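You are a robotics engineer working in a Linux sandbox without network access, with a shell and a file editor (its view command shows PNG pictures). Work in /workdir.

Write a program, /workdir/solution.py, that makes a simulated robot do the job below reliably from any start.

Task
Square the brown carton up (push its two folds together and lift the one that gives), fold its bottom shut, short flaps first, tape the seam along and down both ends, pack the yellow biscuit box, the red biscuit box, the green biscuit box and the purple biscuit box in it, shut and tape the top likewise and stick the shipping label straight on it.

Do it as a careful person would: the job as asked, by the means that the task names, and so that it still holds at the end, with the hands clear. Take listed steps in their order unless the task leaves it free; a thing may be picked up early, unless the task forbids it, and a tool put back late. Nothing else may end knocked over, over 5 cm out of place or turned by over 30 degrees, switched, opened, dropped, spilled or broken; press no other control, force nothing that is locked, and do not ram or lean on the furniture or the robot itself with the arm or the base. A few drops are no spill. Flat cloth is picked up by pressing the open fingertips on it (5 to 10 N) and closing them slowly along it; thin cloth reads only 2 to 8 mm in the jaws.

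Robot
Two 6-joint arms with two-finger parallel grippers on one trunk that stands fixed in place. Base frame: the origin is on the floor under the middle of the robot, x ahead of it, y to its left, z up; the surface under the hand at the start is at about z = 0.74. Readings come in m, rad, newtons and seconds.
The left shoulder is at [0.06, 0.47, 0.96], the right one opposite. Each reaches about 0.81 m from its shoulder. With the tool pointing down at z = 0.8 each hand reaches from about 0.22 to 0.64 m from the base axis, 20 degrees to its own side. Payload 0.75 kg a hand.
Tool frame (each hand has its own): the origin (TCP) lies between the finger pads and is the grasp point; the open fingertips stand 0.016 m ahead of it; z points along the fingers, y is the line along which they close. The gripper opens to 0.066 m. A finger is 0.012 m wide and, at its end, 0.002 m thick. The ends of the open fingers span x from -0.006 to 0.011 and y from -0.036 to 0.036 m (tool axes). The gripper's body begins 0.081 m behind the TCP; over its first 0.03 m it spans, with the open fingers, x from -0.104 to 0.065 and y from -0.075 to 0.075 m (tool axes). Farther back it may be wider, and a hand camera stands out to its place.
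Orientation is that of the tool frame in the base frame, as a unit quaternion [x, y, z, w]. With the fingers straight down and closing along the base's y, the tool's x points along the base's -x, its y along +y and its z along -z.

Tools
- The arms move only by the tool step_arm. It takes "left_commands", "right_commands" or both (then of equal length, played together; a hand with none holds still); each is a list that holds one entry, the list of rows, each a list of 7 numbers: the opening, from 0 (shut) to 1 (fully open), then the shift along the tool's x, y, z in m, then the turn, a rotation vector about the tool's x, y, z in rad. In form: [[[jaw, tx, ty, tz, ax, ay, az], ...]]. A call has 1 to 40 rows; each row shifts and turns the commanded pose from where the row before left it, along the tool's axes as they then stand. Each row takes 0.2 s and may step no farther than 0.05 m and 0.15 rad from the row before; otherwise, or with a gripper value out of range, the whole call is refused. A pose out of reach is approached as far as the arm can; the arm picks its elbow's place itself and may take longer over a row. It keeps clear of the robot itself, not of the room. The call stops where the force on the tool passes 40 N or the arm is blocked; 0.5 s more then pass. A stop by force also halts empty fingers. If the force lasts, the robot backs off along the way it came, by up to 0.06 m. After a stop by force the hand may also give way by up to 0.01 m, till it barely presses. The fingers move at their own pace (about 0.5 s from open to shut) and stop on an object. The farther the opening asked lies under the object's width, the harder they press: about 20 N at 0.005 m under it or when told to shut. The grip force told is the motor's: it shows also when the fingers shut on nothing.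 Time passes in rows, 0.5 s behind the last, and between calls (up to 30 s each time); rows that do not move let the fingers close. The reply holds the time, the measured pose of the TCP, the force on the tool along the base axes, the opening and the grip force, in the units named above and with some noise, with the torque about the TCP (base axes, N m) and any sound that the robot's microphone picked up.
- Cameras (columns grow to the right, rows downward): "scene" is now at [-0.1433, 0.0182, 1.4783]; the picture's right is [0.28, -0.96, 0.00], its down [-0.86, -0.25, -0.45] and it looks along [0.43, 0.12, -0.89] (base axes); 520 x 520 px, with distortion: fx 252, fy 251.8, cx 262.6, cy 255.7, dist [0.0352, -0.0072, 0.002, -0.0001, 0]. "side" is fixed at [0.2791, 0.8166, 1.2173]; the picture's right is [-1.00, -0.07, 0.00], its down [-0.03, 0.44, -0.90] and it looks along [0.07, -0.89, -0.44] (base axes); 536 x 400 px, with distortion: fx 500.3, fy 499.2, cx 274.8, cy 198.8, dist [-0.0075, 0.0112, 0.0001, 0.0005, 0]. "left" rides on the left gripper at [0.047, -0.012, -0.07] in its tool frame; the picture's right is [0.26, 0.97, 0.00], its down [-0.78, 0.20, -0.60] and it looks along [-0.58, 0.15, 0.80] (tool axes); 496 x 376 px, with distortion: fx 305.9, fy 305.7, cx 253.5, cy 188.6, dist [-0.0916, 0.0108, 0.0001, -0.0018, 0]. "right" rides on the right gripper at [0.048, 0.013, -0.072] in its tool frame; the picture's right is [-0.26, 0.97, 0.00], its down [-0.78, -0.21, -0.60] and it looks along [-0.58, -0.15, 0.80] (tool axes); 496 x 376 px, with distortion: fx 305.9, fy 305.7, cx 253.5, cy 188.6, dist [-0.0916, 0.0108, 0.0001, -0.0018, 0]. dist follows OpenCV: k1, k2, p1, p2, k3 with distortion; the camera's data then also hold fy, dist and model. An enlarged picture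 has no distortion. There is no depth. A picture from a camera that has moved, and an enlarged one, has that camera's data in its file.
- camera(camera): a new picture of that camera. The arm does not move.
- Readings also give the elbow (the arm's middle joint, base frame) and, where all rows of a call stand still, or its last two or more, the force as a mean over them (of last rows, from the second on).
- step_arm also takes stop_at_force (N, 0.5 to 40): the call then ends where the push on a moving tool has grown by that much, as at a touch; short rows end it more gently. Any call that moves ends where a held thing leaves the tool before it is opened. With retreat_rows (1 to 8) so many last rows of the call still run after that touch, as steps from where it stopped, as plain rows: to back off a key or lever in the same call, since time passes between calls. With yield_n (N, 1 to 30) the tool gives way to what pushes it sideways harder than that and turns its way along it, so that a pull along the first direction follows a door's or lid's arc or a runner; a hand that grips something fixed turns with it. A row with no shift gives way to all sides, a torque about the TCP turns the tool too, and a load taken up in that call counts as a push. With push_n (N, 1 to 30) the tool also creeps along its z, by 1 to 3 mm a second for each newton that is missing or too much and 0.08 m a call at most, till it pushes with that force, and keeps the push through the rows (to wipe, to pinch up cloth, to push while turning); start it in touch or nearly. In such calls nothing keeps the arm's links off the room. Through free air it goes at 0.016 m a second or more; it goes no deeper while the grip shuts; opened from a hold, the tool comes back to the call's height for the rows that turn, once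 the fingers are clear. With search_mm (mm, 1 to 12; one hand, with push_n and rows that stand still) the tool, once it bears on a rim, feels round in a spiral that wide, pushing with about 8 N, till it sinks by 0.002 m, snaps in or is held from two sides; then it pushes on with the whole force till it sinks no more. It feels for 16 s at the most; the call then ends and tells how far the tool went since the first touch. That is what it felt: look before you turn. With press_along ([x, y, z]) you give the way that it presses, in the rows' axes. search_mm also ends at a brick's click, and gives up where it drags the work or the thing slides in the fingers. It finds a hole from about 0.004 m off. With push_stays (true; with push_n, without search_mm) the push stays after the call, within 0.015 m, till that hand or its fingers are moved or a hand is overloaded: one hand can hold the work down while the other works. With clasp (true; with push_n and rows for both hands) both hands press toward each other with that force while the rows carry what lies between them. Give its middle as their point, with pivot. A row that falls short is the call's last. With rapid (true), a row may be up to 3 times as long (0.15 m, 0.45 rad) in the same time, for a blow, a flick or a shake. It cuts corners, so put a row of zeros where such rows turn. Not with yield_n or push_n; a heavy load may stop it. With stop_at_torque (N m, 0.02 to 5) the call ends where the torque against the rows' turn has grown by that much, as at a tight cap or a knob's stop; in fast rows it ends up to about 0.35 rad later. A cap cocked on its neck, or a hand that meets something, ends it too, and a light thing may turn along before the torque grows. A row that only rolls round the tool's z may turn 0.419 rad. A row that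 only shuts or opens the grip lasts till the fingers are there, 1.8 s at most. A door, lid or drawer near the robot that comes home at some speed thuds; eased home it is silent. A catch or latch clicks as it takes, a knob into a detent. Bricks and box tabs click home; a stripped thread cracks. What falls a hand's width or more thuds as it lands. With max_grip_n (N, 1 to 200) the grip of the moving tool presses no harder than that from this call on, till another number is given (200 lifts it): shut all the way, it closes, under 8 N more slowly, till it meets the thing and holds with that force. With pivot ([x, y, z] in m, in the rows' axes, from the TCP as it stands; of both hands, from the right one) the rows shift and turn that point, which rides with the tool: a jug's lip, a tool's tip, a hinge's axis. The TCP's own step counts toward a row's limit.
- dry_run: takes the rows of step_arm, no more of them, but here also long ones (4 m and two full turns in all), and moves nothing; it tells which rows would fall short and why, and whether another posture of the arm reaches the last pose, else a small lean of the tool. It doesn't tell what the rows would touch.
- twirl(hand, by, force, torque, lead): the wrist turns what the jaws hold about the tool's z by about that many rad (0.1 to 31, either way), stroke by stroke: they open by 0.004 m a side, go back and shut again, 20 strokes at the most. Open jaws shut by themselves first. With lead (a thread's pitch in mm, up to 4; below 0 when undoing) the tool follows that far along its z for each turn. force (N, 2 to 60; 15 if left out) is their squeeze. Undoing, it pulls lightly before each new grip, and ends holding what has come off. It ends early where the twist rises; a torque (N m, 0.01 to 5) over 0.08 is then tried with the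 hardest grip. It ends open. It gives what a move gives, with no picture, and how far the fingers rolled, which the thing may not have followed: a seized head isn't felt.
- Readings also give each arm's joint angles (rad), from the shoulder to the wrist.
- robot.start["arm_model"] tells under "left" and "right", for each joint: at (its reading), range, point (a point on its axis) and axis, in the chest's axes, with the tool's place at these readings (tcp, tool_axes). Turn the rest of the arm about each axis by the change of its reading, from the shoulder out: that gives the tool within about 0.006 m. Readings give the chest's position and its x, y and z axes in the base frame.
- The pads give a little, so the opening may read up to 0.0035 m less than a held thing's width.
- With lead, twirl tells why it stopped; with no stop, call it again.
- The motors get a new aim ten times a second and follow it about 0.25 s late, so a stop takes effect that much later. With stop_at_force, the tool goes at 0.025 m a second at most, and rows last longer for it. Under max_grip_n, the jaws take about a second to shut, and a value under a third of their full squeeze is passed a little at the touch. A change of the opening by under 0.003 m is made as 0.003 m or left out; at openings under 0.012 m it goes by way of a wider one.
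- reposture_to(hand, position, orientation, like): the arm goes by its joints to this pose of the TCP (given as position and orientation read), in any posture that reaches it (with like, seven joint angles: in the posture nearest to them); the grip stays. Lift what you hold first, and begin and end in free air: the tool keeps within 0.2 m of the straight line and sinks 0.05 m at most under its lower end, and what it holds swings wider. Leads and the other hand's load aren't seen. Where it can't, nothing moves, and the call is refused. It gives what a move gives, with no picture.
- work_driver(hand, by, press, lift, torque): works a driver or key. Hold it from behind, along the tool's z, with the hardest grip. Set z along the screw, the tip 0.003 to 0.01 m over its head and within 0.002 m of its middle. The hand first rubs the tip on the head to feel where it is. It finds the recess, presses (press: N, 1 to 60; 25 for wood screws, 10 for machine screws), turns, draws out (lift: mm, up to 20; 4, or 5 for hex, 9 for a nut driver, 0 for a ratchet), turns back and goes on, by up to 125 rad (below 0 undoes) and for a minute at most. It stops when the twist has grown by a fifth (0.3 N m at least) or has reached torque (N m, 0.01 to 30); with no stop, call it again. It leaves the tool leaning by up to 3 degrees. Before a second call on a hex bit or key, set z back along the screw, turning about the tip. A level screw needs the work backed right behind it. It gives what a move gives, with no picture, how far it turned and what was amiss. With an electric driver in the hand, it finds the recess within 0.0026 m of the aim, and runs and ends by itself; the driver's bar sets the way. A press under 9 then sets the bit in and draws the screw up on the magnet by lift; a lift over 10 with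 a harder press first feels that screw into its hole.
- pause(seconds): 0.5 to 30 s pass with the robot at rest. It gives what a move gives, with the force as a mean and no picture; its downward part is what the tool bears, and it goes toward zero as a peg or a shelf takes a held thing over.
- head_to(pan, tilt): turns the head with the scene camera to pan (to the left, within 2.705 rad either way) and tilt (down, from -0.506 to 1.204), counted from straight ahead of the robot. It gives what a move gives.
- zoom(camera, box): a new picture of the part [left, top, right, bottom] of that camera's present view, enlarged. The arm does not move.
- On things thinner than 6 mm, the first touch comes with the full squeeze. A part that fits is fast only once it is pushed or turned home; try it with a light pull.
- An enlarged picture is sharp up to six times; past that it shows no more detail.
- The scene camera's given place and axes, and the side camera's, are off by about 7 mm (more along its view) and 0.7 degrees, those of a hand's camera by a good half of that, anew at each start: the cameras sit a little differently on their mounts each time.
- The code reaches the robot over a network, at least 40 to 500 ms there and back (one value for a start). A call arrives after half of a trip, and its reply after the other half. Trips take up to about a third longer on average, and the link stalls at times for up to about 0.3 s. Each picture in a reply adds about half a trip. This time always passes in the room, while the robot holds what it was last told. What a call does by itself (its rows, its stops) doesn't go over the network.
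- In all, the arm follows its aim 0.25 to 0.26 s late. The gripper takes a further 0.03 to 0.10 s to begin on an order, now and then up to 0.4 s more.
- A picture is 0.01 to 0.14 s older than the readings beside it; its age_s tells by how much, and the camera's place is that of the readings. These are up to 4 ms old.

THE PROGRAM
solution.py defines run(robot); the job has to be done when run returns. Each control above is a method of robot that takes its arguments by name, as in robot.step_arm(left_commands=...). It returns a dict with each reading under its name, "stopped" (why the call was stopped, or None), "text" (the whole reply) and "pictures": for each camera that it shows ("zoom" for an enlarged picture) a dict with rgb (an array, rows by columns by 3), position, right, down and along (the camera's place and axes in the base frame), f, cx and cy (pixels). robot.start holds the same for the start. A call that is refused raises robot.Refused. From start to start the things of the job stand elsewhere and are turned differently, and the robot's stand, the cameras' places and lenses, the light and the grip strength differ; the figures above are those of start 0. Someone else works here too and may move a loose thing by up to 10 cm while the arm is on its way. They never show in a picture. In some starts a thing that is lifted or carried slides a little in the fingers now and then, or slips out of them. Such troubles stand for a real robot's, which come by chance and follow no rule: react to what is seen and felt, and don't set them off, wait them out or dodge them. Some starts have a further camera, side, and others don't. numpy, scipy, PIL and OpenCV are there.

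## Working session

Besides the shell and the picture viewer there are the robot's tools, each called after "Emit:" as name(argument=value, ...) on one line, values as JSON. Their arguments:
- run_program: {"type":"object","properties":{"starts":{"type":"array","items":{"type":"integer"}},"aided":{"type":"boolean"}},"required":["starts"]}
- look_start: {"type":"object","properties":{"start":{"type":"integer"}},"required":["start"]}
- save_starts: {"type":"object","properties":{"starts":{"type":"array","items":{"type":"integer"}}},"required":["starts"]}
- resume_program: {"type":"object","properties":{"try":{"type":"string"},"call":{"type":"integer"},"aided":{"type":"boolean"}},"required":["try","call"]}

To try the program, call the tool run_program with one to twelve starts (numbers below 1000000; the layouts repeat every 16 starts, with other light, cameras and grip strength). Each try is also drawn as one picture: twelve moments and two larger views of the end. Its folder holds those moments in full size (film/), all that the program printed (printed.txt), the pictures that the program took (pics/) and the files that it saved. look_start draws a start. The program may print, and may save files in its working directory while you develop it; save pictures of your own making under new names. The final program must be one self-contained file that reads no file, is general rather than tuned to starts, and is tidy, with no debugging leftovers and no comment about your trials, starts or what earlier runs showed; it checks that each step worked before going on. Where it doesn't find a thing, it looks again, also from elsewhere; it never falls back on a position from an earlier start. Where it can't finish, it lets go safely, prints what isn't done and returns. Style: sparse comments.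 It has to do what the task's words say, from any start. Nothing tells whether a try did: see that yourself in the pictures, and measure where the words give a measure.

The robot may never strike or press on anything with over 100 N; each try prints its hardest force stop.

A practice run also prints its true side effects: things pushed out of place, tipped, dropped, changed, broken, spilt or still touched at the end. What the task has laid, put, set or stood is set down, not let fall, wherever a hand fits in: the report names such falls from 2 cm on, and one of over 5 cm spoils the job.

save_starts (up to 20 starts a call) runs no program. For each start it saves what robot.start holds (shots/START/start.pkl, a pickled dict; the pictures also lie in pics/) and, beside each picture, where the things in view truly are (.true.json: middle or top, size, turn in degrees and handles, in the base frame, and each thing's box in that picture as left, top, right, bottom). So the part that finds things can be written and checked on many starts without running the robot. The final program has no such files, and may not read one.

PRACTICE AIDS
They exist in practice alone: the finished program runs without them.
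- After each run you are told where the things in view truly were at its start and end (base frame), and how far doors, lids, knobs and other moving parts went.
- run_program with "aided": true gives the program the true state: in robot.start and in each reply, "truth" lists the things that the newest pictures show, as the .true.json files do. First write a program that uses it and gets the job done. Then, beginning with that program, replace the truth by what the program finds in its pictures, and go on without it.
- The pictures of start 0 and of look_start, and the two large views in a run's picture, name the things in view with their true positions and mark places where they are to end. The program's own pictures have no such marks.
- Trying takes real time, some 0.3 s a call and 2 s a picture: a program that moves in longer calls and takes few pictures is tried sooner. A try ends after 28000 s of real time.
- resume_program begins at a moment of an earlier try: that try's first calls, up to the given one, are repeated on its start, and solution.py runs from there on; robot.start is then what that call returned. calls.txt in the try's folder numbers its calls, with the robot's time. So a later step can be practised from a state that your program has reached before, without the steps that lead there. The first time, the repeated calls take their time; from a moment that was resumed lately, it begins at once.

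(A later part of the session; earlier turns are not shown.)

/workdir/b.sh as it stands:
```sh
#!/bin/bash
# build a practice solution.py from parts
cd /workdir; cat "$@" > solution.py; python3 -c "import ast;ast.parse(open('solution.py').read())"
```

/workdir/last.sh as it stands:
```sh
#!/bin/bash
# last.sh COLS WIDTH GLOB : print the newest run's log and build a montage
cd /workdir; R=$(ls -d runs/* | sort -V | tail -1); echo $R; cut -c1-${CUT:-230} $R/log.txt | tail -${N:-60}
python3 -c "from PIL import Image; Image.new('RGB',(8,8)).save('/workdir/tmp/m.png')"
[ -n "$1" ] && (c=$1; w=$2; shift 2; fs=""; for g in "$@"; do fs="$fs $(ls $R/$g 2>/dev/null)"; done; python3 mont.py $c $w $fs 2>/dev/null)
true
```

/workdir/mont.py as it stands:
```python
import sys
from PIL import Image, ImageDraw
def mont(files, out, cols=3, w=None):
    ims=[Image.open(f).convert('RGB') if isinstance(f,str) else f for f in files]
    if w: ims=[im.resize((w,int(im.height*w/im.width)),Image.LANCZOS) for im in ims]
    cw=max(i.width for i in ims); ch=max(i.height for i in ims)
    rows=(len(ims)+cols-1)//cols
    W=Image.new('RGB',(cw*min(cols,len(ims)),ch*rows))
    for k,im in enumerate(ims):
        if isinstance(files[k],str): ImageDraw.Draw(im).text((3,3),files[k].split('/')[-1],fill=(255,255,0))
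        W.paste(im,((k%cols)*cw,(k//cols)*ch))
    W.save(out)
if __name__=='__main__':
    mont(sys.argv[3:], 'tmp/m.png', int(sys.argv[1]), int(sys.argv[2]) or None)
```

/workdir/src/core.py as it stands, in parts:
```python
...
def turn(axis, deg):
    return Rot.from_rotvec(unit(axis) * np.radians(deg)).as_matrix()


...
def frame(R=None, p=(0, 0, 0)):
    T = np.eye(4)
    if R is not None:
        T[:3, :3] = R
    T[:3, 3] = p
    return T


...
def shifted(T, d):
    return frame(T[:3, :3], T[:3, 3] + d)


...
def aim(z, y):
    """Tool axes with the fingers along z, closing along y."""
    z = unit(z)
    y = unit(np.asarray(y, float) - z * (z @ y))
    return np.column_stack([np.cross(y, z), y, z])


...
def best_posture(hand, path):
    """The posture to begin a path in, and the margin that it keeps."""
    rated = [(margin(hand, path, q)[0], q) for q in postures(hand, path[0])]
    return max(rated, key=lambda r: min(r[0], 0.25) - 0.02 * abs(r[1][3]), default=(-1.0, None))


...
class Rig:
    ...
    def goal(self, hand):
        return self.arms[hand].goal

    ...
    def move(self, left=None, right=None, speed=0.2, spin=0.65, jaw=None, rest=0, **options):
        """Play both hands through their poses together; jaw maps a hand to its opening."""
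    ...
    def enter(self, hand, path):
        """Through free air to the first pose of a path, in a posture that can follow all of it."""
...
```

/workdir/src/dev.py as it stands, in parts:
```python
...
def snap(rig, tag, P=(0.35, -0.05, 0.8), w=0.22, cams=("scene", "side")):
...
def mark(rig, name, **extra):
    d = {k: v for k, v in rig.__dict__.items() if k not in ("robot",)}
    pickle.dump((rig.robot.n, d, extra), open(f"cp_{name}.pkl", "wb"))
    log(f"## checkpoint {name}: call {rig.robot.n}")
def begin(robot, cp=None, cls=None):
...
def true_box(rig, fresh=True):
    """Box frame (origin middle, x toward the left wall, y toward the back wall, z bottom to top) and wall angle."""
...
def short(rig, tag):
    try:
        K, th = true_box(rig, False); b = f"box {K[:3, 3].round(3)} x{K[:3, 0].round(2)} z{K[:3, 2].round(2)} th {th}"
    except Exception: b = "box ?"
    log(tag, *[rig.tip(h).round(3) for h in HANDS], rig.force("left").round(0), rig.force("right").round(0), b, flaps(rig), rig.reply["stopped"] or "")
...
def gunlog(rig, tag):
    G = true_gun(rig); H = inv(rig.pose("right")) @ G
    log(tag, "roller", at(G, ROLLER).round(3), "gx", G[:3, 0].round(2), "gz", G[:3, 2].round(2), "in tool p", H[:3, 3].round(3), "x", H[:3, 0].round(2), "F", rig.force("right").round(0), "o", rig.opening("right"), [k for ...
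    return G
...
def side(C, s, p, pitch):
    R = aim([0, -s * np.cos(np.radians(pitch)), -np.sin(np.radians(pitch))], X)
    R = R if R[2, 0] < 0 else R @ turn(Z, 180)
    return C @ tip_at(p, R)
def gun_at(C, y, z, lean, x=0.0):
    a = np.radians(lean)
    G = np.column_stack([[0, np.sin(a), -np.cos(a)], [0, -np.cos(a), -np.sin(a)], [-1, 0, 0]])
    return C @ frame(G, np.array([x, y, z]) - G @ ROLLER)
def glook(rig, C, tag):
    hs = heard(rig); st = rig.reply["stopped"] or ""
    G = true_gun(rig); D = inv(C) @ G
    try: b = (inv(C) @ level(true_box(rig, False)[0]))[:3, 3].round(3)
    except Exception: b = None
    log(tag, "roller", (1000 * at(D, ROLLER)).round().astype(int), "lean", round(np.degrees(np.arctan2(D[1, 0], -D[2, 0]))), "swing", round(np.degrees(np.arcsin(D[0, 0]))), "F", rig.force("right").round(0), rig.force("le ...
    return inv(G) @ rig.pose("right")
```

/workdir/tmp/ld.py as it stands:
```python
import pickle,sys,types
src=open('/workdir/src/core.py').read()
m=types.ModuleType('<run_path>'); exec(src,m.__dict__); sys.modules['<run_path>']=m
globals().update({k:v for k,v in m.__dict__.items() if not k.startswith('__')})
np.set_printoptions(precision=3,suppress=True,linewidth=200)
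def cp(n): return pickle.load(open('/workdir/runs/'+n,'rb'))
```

```bash
cd /workdir && ./last.sh 3 500 's*.png'
```

```text
runs/045_start3
hang roller [-95 333 -62] lean 0 swing -21 F [ 0. -1. -8.] [-1.  0. 15.] o 0.0218 box [ 0. -0.  0.]  
near roller [ -7 140  36] lean -29 swing -1 F [ 1. -0. -7.] [-0.  0. 15.] o 0.0218 box [ 0. -0. -0.]  
near roller [ 1 52 20] lean -30 swing 1 F [11.  6.  3.] [ 0.  0. 16.] o 0.0218 box [ 0. -0. -0.]  
0.05 0.007 roller [-3 49 14] lean -31 swing -1 F [8. 4. 9.] [-1.  0. 15.] o 0.0218 box [ 0. -0. -0.]  heard: rip
0.075 0.007 roller [-2 68 14] lean -36 swing 0 F [11.  5.  3.] [-0.  0. 15.] o 0.0218 box [ 0. -0. -0.]  
0.1 0.007 roller [-8 95 14] lean -47 swing -1 F [11.  3. -0.] [-1. -0. 15.] o 0.0218 box [ 0. -0.  0.]  
## checkpoint edge: call 175
0.108 0.002 roller [-10 100  14] lean -57 swing -2 F [1. 0. 2.] [ 0.  0. 15.] o 0.0218 box [ 0. -0.  0.]  
0.108 -0.01 roller [-12  93  14] lean -65 swing -2 F [ 2. -1.  4.] [-0.  1. 16.] o 0.0218 box [ 0. -0.  0.]  heard: snap, rip
0.106 -0.025 roller [-9 88 13] lean -69 swing -2 F [ 1. -3.  6.] [ 0.  1. 15.] o 0.023 box [ 0. -0. -0.]  
0.106 -0.04 roller [-9 80 12] lean -71 swing -2 F [ 1. -3. 10.] [-0.  1. 15.] o 0.0246 box [ 0. -0. -0.]  heard: rip
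## checkpoint wall: call 184
lean-50 roller [-10  72  14] lean -62 swing -2 F [-0. -2.  4.] [-0. -0. 16.] o 0.0246 box [ 0. -0. -0.]  
lean-42 roller [-11  67  13] lean -55 swing -2 F [-1. -2.  5.] [-0.  1. 15.] o 0.025 box [ 0. -0. -0.]  
lean-35 roller [-8 53 12] lean -50 swing -1 F [-4. -3.  7.] [-1.  1. 14.] o 0.0277 box [ 0. -0. -0.]  heard: rip
lean-28 roller [-6 40 14] lean -46 swing -1 F [-3. -4.  8.] [ 1.  1. 15.] o 0.03 box [ 0. -0.  0.]  heard: rip
lean-20 roller [-7 29 13] lean -40 swing -2 F [-4. -6. 11.] [-1.  0. 15.] o 0.0328 box [ 0. -0.  0.]  heard: rip
away roller [ 3 71 13] lean -40 swing 0 F [ 5.  5. 13.] [ 0.  1. 15.] o 0.0335 box [ 0.001 -0.     0.   ]  heard: rip, rip
```

View /workdir/tmp/m.png

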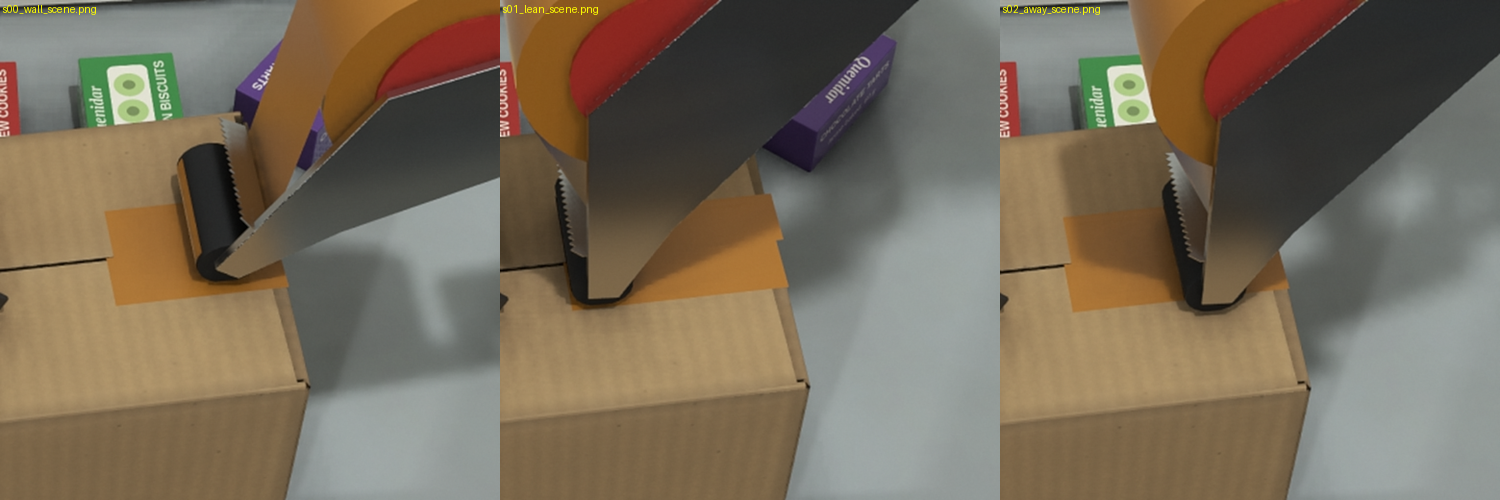

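```bash
cd /workdir
cat > src/exp.py <<'E'
def go(robot):
    rig, e = begin(robot, "045_start3/cp_edge.pkl")
    C, H = e["C"], e["H"]
    look = lambda tag: glook(rig, C, tag)
    W = dict(P=(0.32, -0.14, 0.9), w=0.1, cams=("scene",))
    for y, z, a in ((0.118, 0.012, -50), (0.135, 0.012, -55), (0.135, -0.012, -55)):
        rig.move(right=gun_at(C, y, z, a) @ H, speed=0.04, rest=1); look(f"{y} {z}")
    snap(rig, "over", **W)
    for y, z, a in ((0.118, -0.012, -55), (0.108, -0.012, -55), (0.1, -0.012, -55), (0.1, -0.025, -55), (0.1, -0.04, -55)):
        rig.move(right=gun_at(C, y, z, a) @ H, speed=0.04, rest=1); look(f"{y} {z}")
    snap(rig, "wall", **W)
    mark(rig, "wall", C=C, H=H)
    for y, z, a in ((0.122, -0.04, -55), (0.126, -0.05, -50), (0.128, -0.06, -45), (0.13, -0.075, -40), (0.17, -0.06, -40)):
        rig.move(right=gun_at(C, y, z, a) @ H, speed=0.04, rest=1); look(f"{y} {z}")
    snap(rig, "away", **W)
    G = frame(None, [0.29, -0.36, 0.77])
    V = aim(-Z, Y)
    rig.move(right=frame(V, [0.40, -0.345, 1.03]), speed=0.1)
    piv = np.array([0.533, -0.344, 0.74]); p0 = np.array([0.284, -0.344, 0.782])
    rig.move(right=[frame(V, piv + turn(Y, a) @ (p0 - piv)) for a in (50, 40, 30, 20, 10, 0)], speed=0.08, rest=1); gunlog(rig, "laid")
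    rig.move(jaw={"right": 0.8}, rest=1); rig.move(right=shifted(rig.goal("right"), [0, 0, 0.13]))
    rig.enter("right", [side(C @ frame(turn(Z, 180)), -1, [0.0, -0.18, 0.0], 50)])
    snap(rig, "wall", cams=("right",))
E
./b.sh src/core.py src/dev.py src/exp.py
```

```text
(no output)
```

Emit:
resume_program(try="runs/045_start3", call=175, aided=true)

```text
start 3: the program ran to its end; ended at 341 s after 36 calls; force stops 0; side effects: parcel back bottom is still touched; parcel front bottom is still touched; picture: runs/046_start3/film.png
truly, at the start (base frame, m): brown carton middle [0.33, 0.002, 0.742], turned -90.0 degrees; yellow biscuit box middle [0.529, 0.051, 0.756], turned -179.0 degrees; brown carton inside top [0.29, 0.002, 0.811], turned -90.0 degrees; red biscuit box middle [0.515, -0.021, 0.756], turned -1.0 degrees; green biscuit box middle [0.515, -0.105, 0.756], turned 1.0 degrees; purple biscuit box middle [0.541, -0.204, 0.756], turned 139.0 degrees; shipping label middle [0.433, 0.2, 0.815], turned -90.0 degrees; brown carton back wall middle [0.33, -0.132, 0.75], turned to 178.0 degrees (shut 90.0, open 0.0); brown carton right wall middle [0.33, -0.165, 0.744], turned to 2.0 degrees (shut 90.0, open 0.0); brown carton back bottom flap middle [0.25, -0.132, 0.75], turned to 0.0 degrees (shut 90.0, open 0.0); brown carton back top flap middle [0.41, -0.132, 0.75], turned to 0.0 degrees (shut 90.0, open 0.0); brown carton right bottom flap middle [0.254, -0.165, 0.744], turned to -0.0 degrees (shut 90.0, open 0.0); brown carton right top flap middle [0.406, -0.165, 0.744], turned to -0.0 degrees (shut 90.0, open 0.0); brown carton left bottom flap middle [0.254, 0.035, 0.748], turned to 0.0 degrees (shut 90.0, open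 0.0); brown carton front bottom flap middle [0.25, 0.002, 0.742], turned to 0.0 degrees (shut 90.0, open 0.0); red tape gun middle [0.383, -0.327, 0.769], turned 0.0 degrees
truly, at the end (base frame, m): brown carton middle [0.251, -0.039, 0.854], turned -86.0 degrees; yellow biscuit box middle [0.529, 0.051, 0.756], turned -179.0 degrees; brown carton inside top [0.32, -0.035, 0.894], turned -86.0 degrees; red biscuit box middle [0.515, -0.021, 0.756], turned -1.0 degrees; green biscuit box middle [0.515, -0.105, 0.756], turned 1.0 degrees; purple biscuit box middle [0.541, -0.204, 0.756], turned 139.0 degrees; shipping label middle [0.433, 0.2, 0.815], turned -90.0 degrees; brown carton front bottom flap middle [0.285, -0.037, 0.9], turned to 89.7 degrees (shut 90.0, open 0.0); brown carton back bottom flap middle [0.355, -0.035, 0.899], turned to 90.4 degrees (shut 90.0, open 0.0); brown carton left bottom flap middle [0.315, 0.031, 0.896], turned to 90.0 degrees (shut 90.0, open 0.0); brown carton right bottom flap middle [0.325, -0.103, 0.896], turned to 90.0 degrees (shut 90.0, open 0.0); brown carton back wall middle [0.389, -0.033, 0.854], turned to 91.4 degrees (shut 90.0, open 0.0); brown carton left wall middle [0.313, 0.066, 0.854], turned to 88.6 degrees (shut 90.0, open 0.0); brown carton right wall middle [0.327, -0.138, 0.854], turned to 88.6 degrees (shut 90.0, open 0.0); brown carton back top flap middle [0.389, -0.033, 0.774], turned to 0.3 degrees (shut 90.0, open 0.0); brown carton front top flap middle [0.251, -0.039, 0.774], turned to 0.4 degrees (shut 90.0, open 0.0)
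truly, parts that move: brown carton back wall turns from 90 (shut) to 0 (open) degrees: 178 at the start, 91.4 to 178 on the way, 91.4 at the end; brown carton right wall turns from 90 (shut) to 0 (open) degrees: 2 at the start, 2 to 88.6 on the way, 88.6 at the end; brown carton back bottom flap turns from 90 (shut) to 0 (open) degrees: 0 at the start, 0 to 90.4 on the way, 90.4 at the end; brown carton back top flap turns from 90 (shut) to 0 (open) degrees: 0 at the start, 0 to 0.3 on the way, 0.3 at the end; brown carton right bottom flap turns from 90 (shut) to 0 (open) degrees: -0 at the start, -0 to 90 on the way, 90 at the end; brown carton right top flap turns from 90 (shut) to 0 (open) degrees: -0 at the start, -0 to -0 on the way, -0 at the end; brown carton left bottom flap turns from 90 (shut) to 0 (open) degrees: 0 at the start, 0 to 90 on the way, 90 at the end; brown carton front bottom flap turns from 90 (shut) to 0 (open) degrees: 0 at the start, 0 to 90.4 on the way, 89.7 at the end
```

```bash
cd /workdir && ./last.sh 4 450 's*.png'
```

```text
runs/046_start3
0.118 0.012 roller [ -8 117  14] lean -51 swing -2 F [-0.  1. -1.] [ 0.  1. 14.] o 0.0218 box [ 0. -0.  0.]  
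0.135 0.012 roller [ -9 133  14] lean -55 swing -2 F [ 0.  2. -0.] [-0. -0. 15.] o 0.0218 box [ 0. -0.  0.]  
0.135 -0.012 roller [ -4 140 -17] lean -54 swing -1 F [ 1.  1. -0.] [ 0.  1. 15.] o 0.0218 box [ 0. -0.  0.]  
0.118 -0.012 roller [ -9 116  -9] lean -55 swing -2 F [ 9. -1. -3.] [-1.  1. 15.] o 0.0218 box [ 0. -0.  0.]  
0.108 -0.012 roller [ -9 117 -18] lean -52 swing -2 F [ 8. -4. -4.] [-0. -0. 15.] o 0.0222 box [ 0. -0.  0.]  
0.1 -0.012 roller [ -5 116 -24] lean -50 swing -1 F [ 9. -2. -4.] [ 0.  0. 15.] o 0.0226 box [ 0. -0.  0.]  
0.1 -0.025 roller [ -2 120 -46] lean -49 swing 0 F [ 1. -1.  0.] [-1.  1. 16.] o 0.0226 box [ 0. -0.  0.]  
0.1 -0.04 roller [ -1 122 -63] lean -49 swing 0 F [ 2. -1. -0.] [ 0.  0. 15.] o 0.0226 box [ 0. -0.  0.]  
## checkpoint wall: call 193
0.122 -0.04 roller [ -3 141 -60] lean -49 swing 0 F [-7.  2. -6.] [-1.  1. 14.] o 0.0226 box [ 0. -0.  0.]  heard: snap
0.126 -0.05 roller [ -5 148 -67] lean -44 swing -1 F [ 1. -1. -9.] [-1.  1. 15.] o 0.0226 box [ 0. -0.  0.]  
0.128 -0.06 roller [ -4 152 -75] lean -39 swing -1 F [ 2. -0. -8.] [ 0.  0. 15.] o 0.0226 box [ 0. -0.  0.]  
0.13 -0.075 roller [ -6 155 -89] lean -34 swing -1 F [ 1. -2. -9.] [-0.  1. 14.] o 0.0226 box [ 0. -0.  0.]  
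0.17 -0.06 roller [ -2 193 -72] lean -35 swing 0 F [ 1.  1. -9.] [ 1. -0. 14.] o 0.0226 box [ 0. -0.  0.]  
laid roller [ 0.526 -0.376  0.769] gx [ 1.    0.01 -0.  ] gz [ 0. -0.  1.] in tool p [-0.006 -0.004  0.016] x [-1.   -0.01  0.01] F [ 3. -1.  8.] o 0.0218 []  []
```

View /workdir/tmp/m.png

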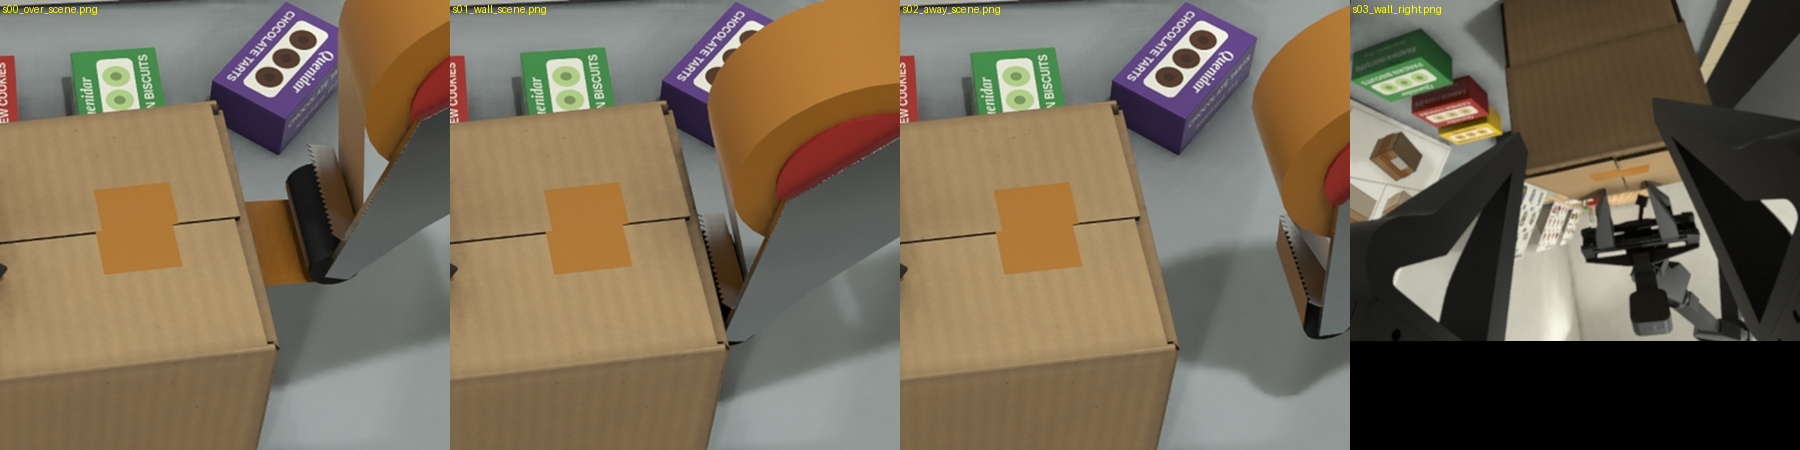

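```bash
cd /workdir
cat > tmp/k1.py <<'E'
exec(open('/workdir/tmp/ld.py').read())
ROLLER = np.array([0.2345, -0.0335, 0])
def gun_at(C, y, z, lean, x=0.0):
    a = np.radians(lean)
    G = np.column_stack([[0, np.sin(a), -np.cos(a)], [0, -np.cos(a), -np.sin(a)], [-1, 0, 0]])
    return C @ frame(G, np.array([x, y, z]) - G @ ROLLER)
def hold(psi, px=-0.01, sg=1):
    R = aim([np.cos(np.radians(psi)), 0, -np.sin(np.radians(psi))], sg*Y)
    return frame(R, np.array([px,0,0]) - R @ [0.004, 0, 0.012])
for yaw in (90,70,110):
 for px in (0.015,):
  for psi in (0,25,45,70,90):
    out=[]
    for xc,z in ((0.29,0.8995),(0.335,0.8345)):
      for yc in (0,-0.06,-0.12):
        C = frame(turn(Z,yaw),[xc,yc,z])
        path=[gun_at(C,*p)@hold(psi,px,-1) for p in ((-.135,-.045,10),(-.1,-.045,0),(-.1,.015,0),(0,.015,0),(0.12,.015,-10),(0.12,.015,-60),(0.1,-.045,-60),(0.16,-.045,-50))]
        m,q=best_posture('right',path); out.append(f"{m:5.2f}")
    print(yaw,px,psi,*out, q.round(2) if q is not None else '')
E
python3 tmp/k1.py | cut -c1-150
```

```text
90 0.015 0 -1.00 -1.00 -1.00 -1.00 -1.00 -1.00 
90 0.015 25 -1.00 -1.00 -1.00 -1.00 -1.00 -1.00 
90 0.015 45 -1.00  0.39  0.37 -1.00  0.26  0.26 [ 0.38  0.74  0.8   0.79  1.44 -1.16]
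90 0.015 70 -0.93 -0.70 -0.44  0.04  0.02 -0.11 [ 0.3   0.65  1.21 -1.85 -1.26  1.55]
90 0.015 90  0.39  0.37  0.27  0.36  0.42  0.23 [ 0.28  0.7   1.38 -1.43 -1.33  1.22]
70 0.015 0 -1.00 -1.00 -1.00 -1.00 -1.00 -1.00 
70 0.015 25 -1.00  0.36  0.40 -1.00  0.45  0.47 [ 0.38  0.55  1.01  0.44  1.42 -0.83]
70 0.015 45  0.47  0.45  0.43  0.43  0.40  0.37 [ 0.29  0.39  1.4   0.81  1.09 -1.15]
70 0.015 70  0.05  0.05  0.09 -0.46 -0.33 -0.78 [ 0.21  0.36  1.72 -1.66 -0.98  1.37]
70 0.015 90  0.31  0.31  0.28  0.45  0.44  0.42 [ 0.2   0.44  1.86 -1.18 -1.17  0.93]
110 0.015 0 -1.00 -1.00 -1.00 -1.00 -1.00 -1.00 
110 0.015 25 -1.00 -1.00 -1.00 -1.00 -1.00 -1.00 
110 0.015 45 -1.00 -1.00 -1.00 -1.00 -1.00 -1.00 
110 0.015 70 -1.00 -1.00 -0.80 -1.00 -1.00 -1.00 
110 0.015 90 -1.00  0.18  0.02 -1.00 -1.00  0.01 [ 0.39  1.05  0.7  -1.56 -1.53  1.57]
```

```bash
cd /workdir && cat > src/exp.py <<'E'
def go(robot):
    rig, e = begin(robot, "044_start3/cp_rolled.pkl")
    C, H = e["C"], e["H"]
    look = lambda tag: glook(rig, C, tag)
    W = dict(P=(0.32, -0.04, 0.9), w=0.13, cams=("scene",))
    def to(y, z, a, speed=0.04): rig.move(right=gun_at(C, y, z, a, x=-0.004) @ H, speed=speed, rest=1); look(f"{y} {z} {a}")
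    rig.move(left=[side(C, 1, [0, 0.02, 0.02], 35), side(C, 1, [0, 0.092, 0.02], 35), side(C, 1, [0, 0.092, -0.02], 35)], speed=0.06)
    true_box(rig); short(rig, "left moved")
    to(-0.002, 0.02, 20); to(0.038, 0.02, 20); to(0.038, 0.002, 20); to(0.048, 0.002, 20); to(0.048, 0.03, 20)
    snap(rig, "gap", **W)
    to(0.07, 0.022, 20); to(0.07, 0.022, 30); to(0.07, 0.022, 38); to(0.07, 0.03, 46); to(0.07, 0.04, 55)
    snap(rig, "cut", **W)
    for z in (0.06, 0.08, 0.1, 0.12): to(0.04, z, 25)
    snap(rig, "up", **W)
    rig.move(right=[gun_at(C, -0.14, z, 10) @ H for z in (0.06, -0.04)], speed=0.1, rest=1); H = look("near")
    mark(rig, "near", C=C, H=H)
    for y in (-0.1, -0.09, -0.08, -0.07): to(y, -0.045, 8)
    for z in (-0.03, -0.015, -0.005, 0.0, 0.005): to(-0.07, z, 8)
    to(-0.05, 0.005, 8); to(-0.03, 0.005, 8); to(-0.03, 0.04, 8)
    snap(rig, "wall", **W)
E
./b.sh src/core.py src/dev.py src/exp.py
```

```text
(no output)
```

Emit:
resume_program(try="runs/044_start3", call=199, aided=true)

```text
start 3: the program ran to its end; ended at 346 s after 21 calls; force stops 0; side effects: parcel back bottom is still touched; parcel front bottom is still touched; parcel gun is still touched; picture: runs/047_start3/film.png
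truly, at the start (base frame, m): brown carton middle [0.33, 0.002, 0.742], turned -90.0 degrees; yellow biscuit box middle [0.529, 0.051, 0.756], turned -179.0 degrees; brown carton inside top [0.29, 0.002, 0.811], turned -90.0 degrees; red biscuit box middle [0.515, -0.021, 0.756], turned -1.0 degrees; green biscuit box middle [0.515, -0.105, 0.756], turned 1.0 degrees; purple biscuit box middle [0.541, -0.204, 0.756], turned 139.0 degrees; shipping label middle [0.433, 0.2, 0.815], turned -90.0 degrees; brown carton back wall middle [0.33, -0.132, 0.75], turned to 178.0 degrees (shut 90.0, open 0.0); brown carton right wall middle [0.33, -0.165, 0.744], turned to 2.0 degrees (shut 90.0, open 0.0); brown carton back bottom flap middle [0.25, -0.132, 0.75], turned to 0.0 degrees (shut 90.0, open 0.0); brown carton back top flap middle [0.41, -0.132, 0.75], turned to 0.0 degrees (shut 90.0, open 0.0); brown carton right bottom flap middle [0.254, -0.165, 0.744], turned to -0.0 degrees (shut 90.0, open 0.0); brown carton right top flap middle [0.406, -0.165, 0.744], turned to -0.0 degrees (shut 90.0, open 0.0); brown carton left bottom flap middle [0.254, 0.035, 0.748], turned to 0.0 degrees (shut 90.0, open 0.0); brown carton front bottom flap middle [0.25, 0.002, 0.742], turned to 0.0 degrees (shut 90.0, open 0.0); red tape gun middle [0.383, -0.327, 0.769], turned 0.0 degrees
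truly, at the end (base frame, m): brown carton middle [0.256, -0.041, 0.854], turned -87.0 degrees; yellow biscuit box middle [0.529, 0.051, 0.756], turned -179.0 degrees; brown carton inside top [0.325, -0.037, 0.893], turned -87.0 degrees; red biscuit box middle [0.515, -0.021, 0.756], turned -1.0 degrees; green biscuit box middle [0.515, -0.105, 0.756], turned 1.0 degrees; purple biscuit box middle [0.541, -0.204, 0.756], turned 139.0 degrees; shipping label middle [0.433, 0.2, 0.815], turned -90.0 degrees; brown carton left bottom flap middle [0.32, 0.029, 0.896], turned to 90.0 degrees (shut 90.0, open 0.0); brown carton left wall middle [0.319, 0.063, 0.854], turned to 88.5 degrees (shut 90.0, open 0.0); brown carton front bottom flap middle [0.29, -0.039, 0.899], turned to 90.4 degrees (shut 90.0, open 0.0); brown carton back bottom flap middle [0.36, -0.038, 0.899], turned to 90.3 degrees (shut 90.0, open 0.0); red tape gun middle [0.329, -0.111, 0.991], turned 93.0 degrees; brown carton left top flap middle [0.319, 0.062, 0.778], turned to 1.1 degrees (shut 90.0, open 0.0); brown carton back wall middle [0.394, -0.036, 0.854], turned to 91.5 degrees (shut 90.0, open 0.0); brown carton right bottom flap middle [0.329, -0.106, 0.896], turned to 90.0 degrees (shut 90.0, open 0.0); brown carton back top flap middle [0.392, -0.037, 0.774], turned to 3.3 degrees (shut 90.0, open 0.0)
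truly, parts that move: brown carton back wall turns from 90 (shut) to 0 (open) degrees: 178 at the start, 91.4 to 178 on the way, 91.5 at the end; brown carton right wall turns from 90 (shut) to 0 (open) degrees: 2 at the start, 2 to 88.6 on the way, 88.6 at the end; brown carton back bottom flap turns from 90 (shut) to 0 (open) degrees: 0 at the start, 0 to 90.4 on the way, 90.3 at the end; brown carton back top flap turns from 90 (shut) to 0 (open) degrees: 0 at the start, 0 to 3.3 on the way, 3.3 at the end; brown carton right bottom flap turns from 90 (shut) to 0 (open) degrees: -0 at the start, -0 to 90 on the way, 90 at the end; brown carton right top flap turns from 90 (shut) to 0 (open) degrees: -0 at the start, -0 to -0 on the way, -0 at the end; brown carton left bottom flap turns from 90 (shut) to 0 (open) degrees: 0 at the start, 0 to 90 on the way, 90 at the end; brown carton front bottom flap turns from 90 (shut) to 0 (open) degrees: 0 at the start, 0 to 90.4 on the way, 90.4 at the end
```

```bash
cd /workdir && ./last.sh 4 450 's*.png'
```

```text
runs/047_start3
left moved [0.319 0.051 0.902] [ 0.327 -0.098  1.151] [-3.  7. 18.] [-2. -7. -1.] box [ 0.325 -0.038  0.854] x[-0.06  1.    0.  ] z[-0.  0. -1.] th 88.6 bb=90 fb=90 lb=90 rb=90 bt=3 lt=1 
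-0.002 0.02 20 roller [-5 -4 20] lean 20 swing -1 F [5. 8. 2.] [-3.  6. 18.] o 0.0218 box [ 0.005 -0.003 -0.   ]  heard: rip
0.038 0.02 20 roller [-1 32 16] lean 19 swing 0 F [ -3.  -8. -11.] [-2.  5. 18.] o 0.0218 box [ 0.005 -0.003 -0.   ]  
0.038 0.002 20 roller [ 3 40 14] lean 21 swing 1 F [6. 6. 6.] [-4.  6. 17.] o 0.0218 box [ 0.005 -0.003 -0.   ]  heard: rip
0.048 0.002 20 roller [ 5 50 14] lean 22 swing 1 F [-2. -8. -4.] [-3.  5. 17.] o 0.0218 box [ 0.005 -0.003 -0.   ]  heard: rip
0.048 0.03 20 roller [-5 44 28] lean 20 swing -1 F [ -5.  -9. -11.] [-3.  6. 18.] o 0.0218 box [ 0.005 -0.003 -0.   ]  
0.07 0.022 20 roller [-2 64 18] lean 19 swing -1 F [ -5.  -9. -10.] [-2.  4. 17.] o 0.0218 box [ 0.005 -0.003 -0.   ]  
0.07 0.022 30 roller [-1 62 16] lean 29 swing 0 F [4. 9. 0.] [-2.  6. 17.] o 0.0218 box [ 0.005 -0.003 -0.   ]  
0.07 0.022 38 roller [ 1 60 18] lean 37 swing 0 F [ 5.  8. -1.] [-2.  5. 17.] o 0.0218 box [ 0.005 -0.003 -0.   ]  
0.07 0.03 46 roller [ 4 60 28] lean 45 swing 0 F [ 5.  6. -0.] [-2.  4. 17.] o 0.0218 box [ 0.005 -0.003 -0.   ]  
FAILED the right hand cannot reach [ 0.32 -0.19  1.06] [396, 439, 434, 252] to(0.07, 0.022, 20); to(0.07, 0.022, 30); to(0.07, 0.022, 38); to(0.07, 0.03, 46); to(0.07, 0.04, 55)
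```

View /workdir/tmp/m.png

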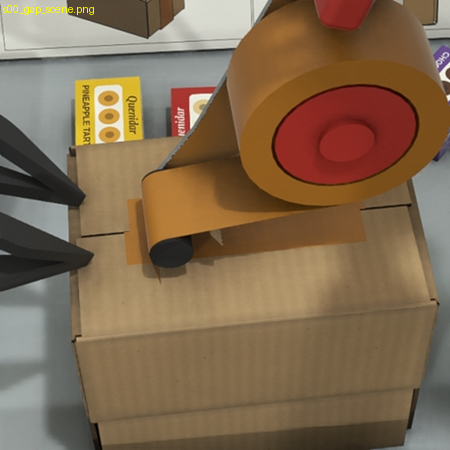

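```bash
cd /workdir; ls; ls runs | tail -5
```

```text
b.sh
last.sh
mont.py
pics
runs
shots
solution.py
src
start0
tmp
tools.py
043_start3
044_start3
045_start3
046_start3
047_start3
```

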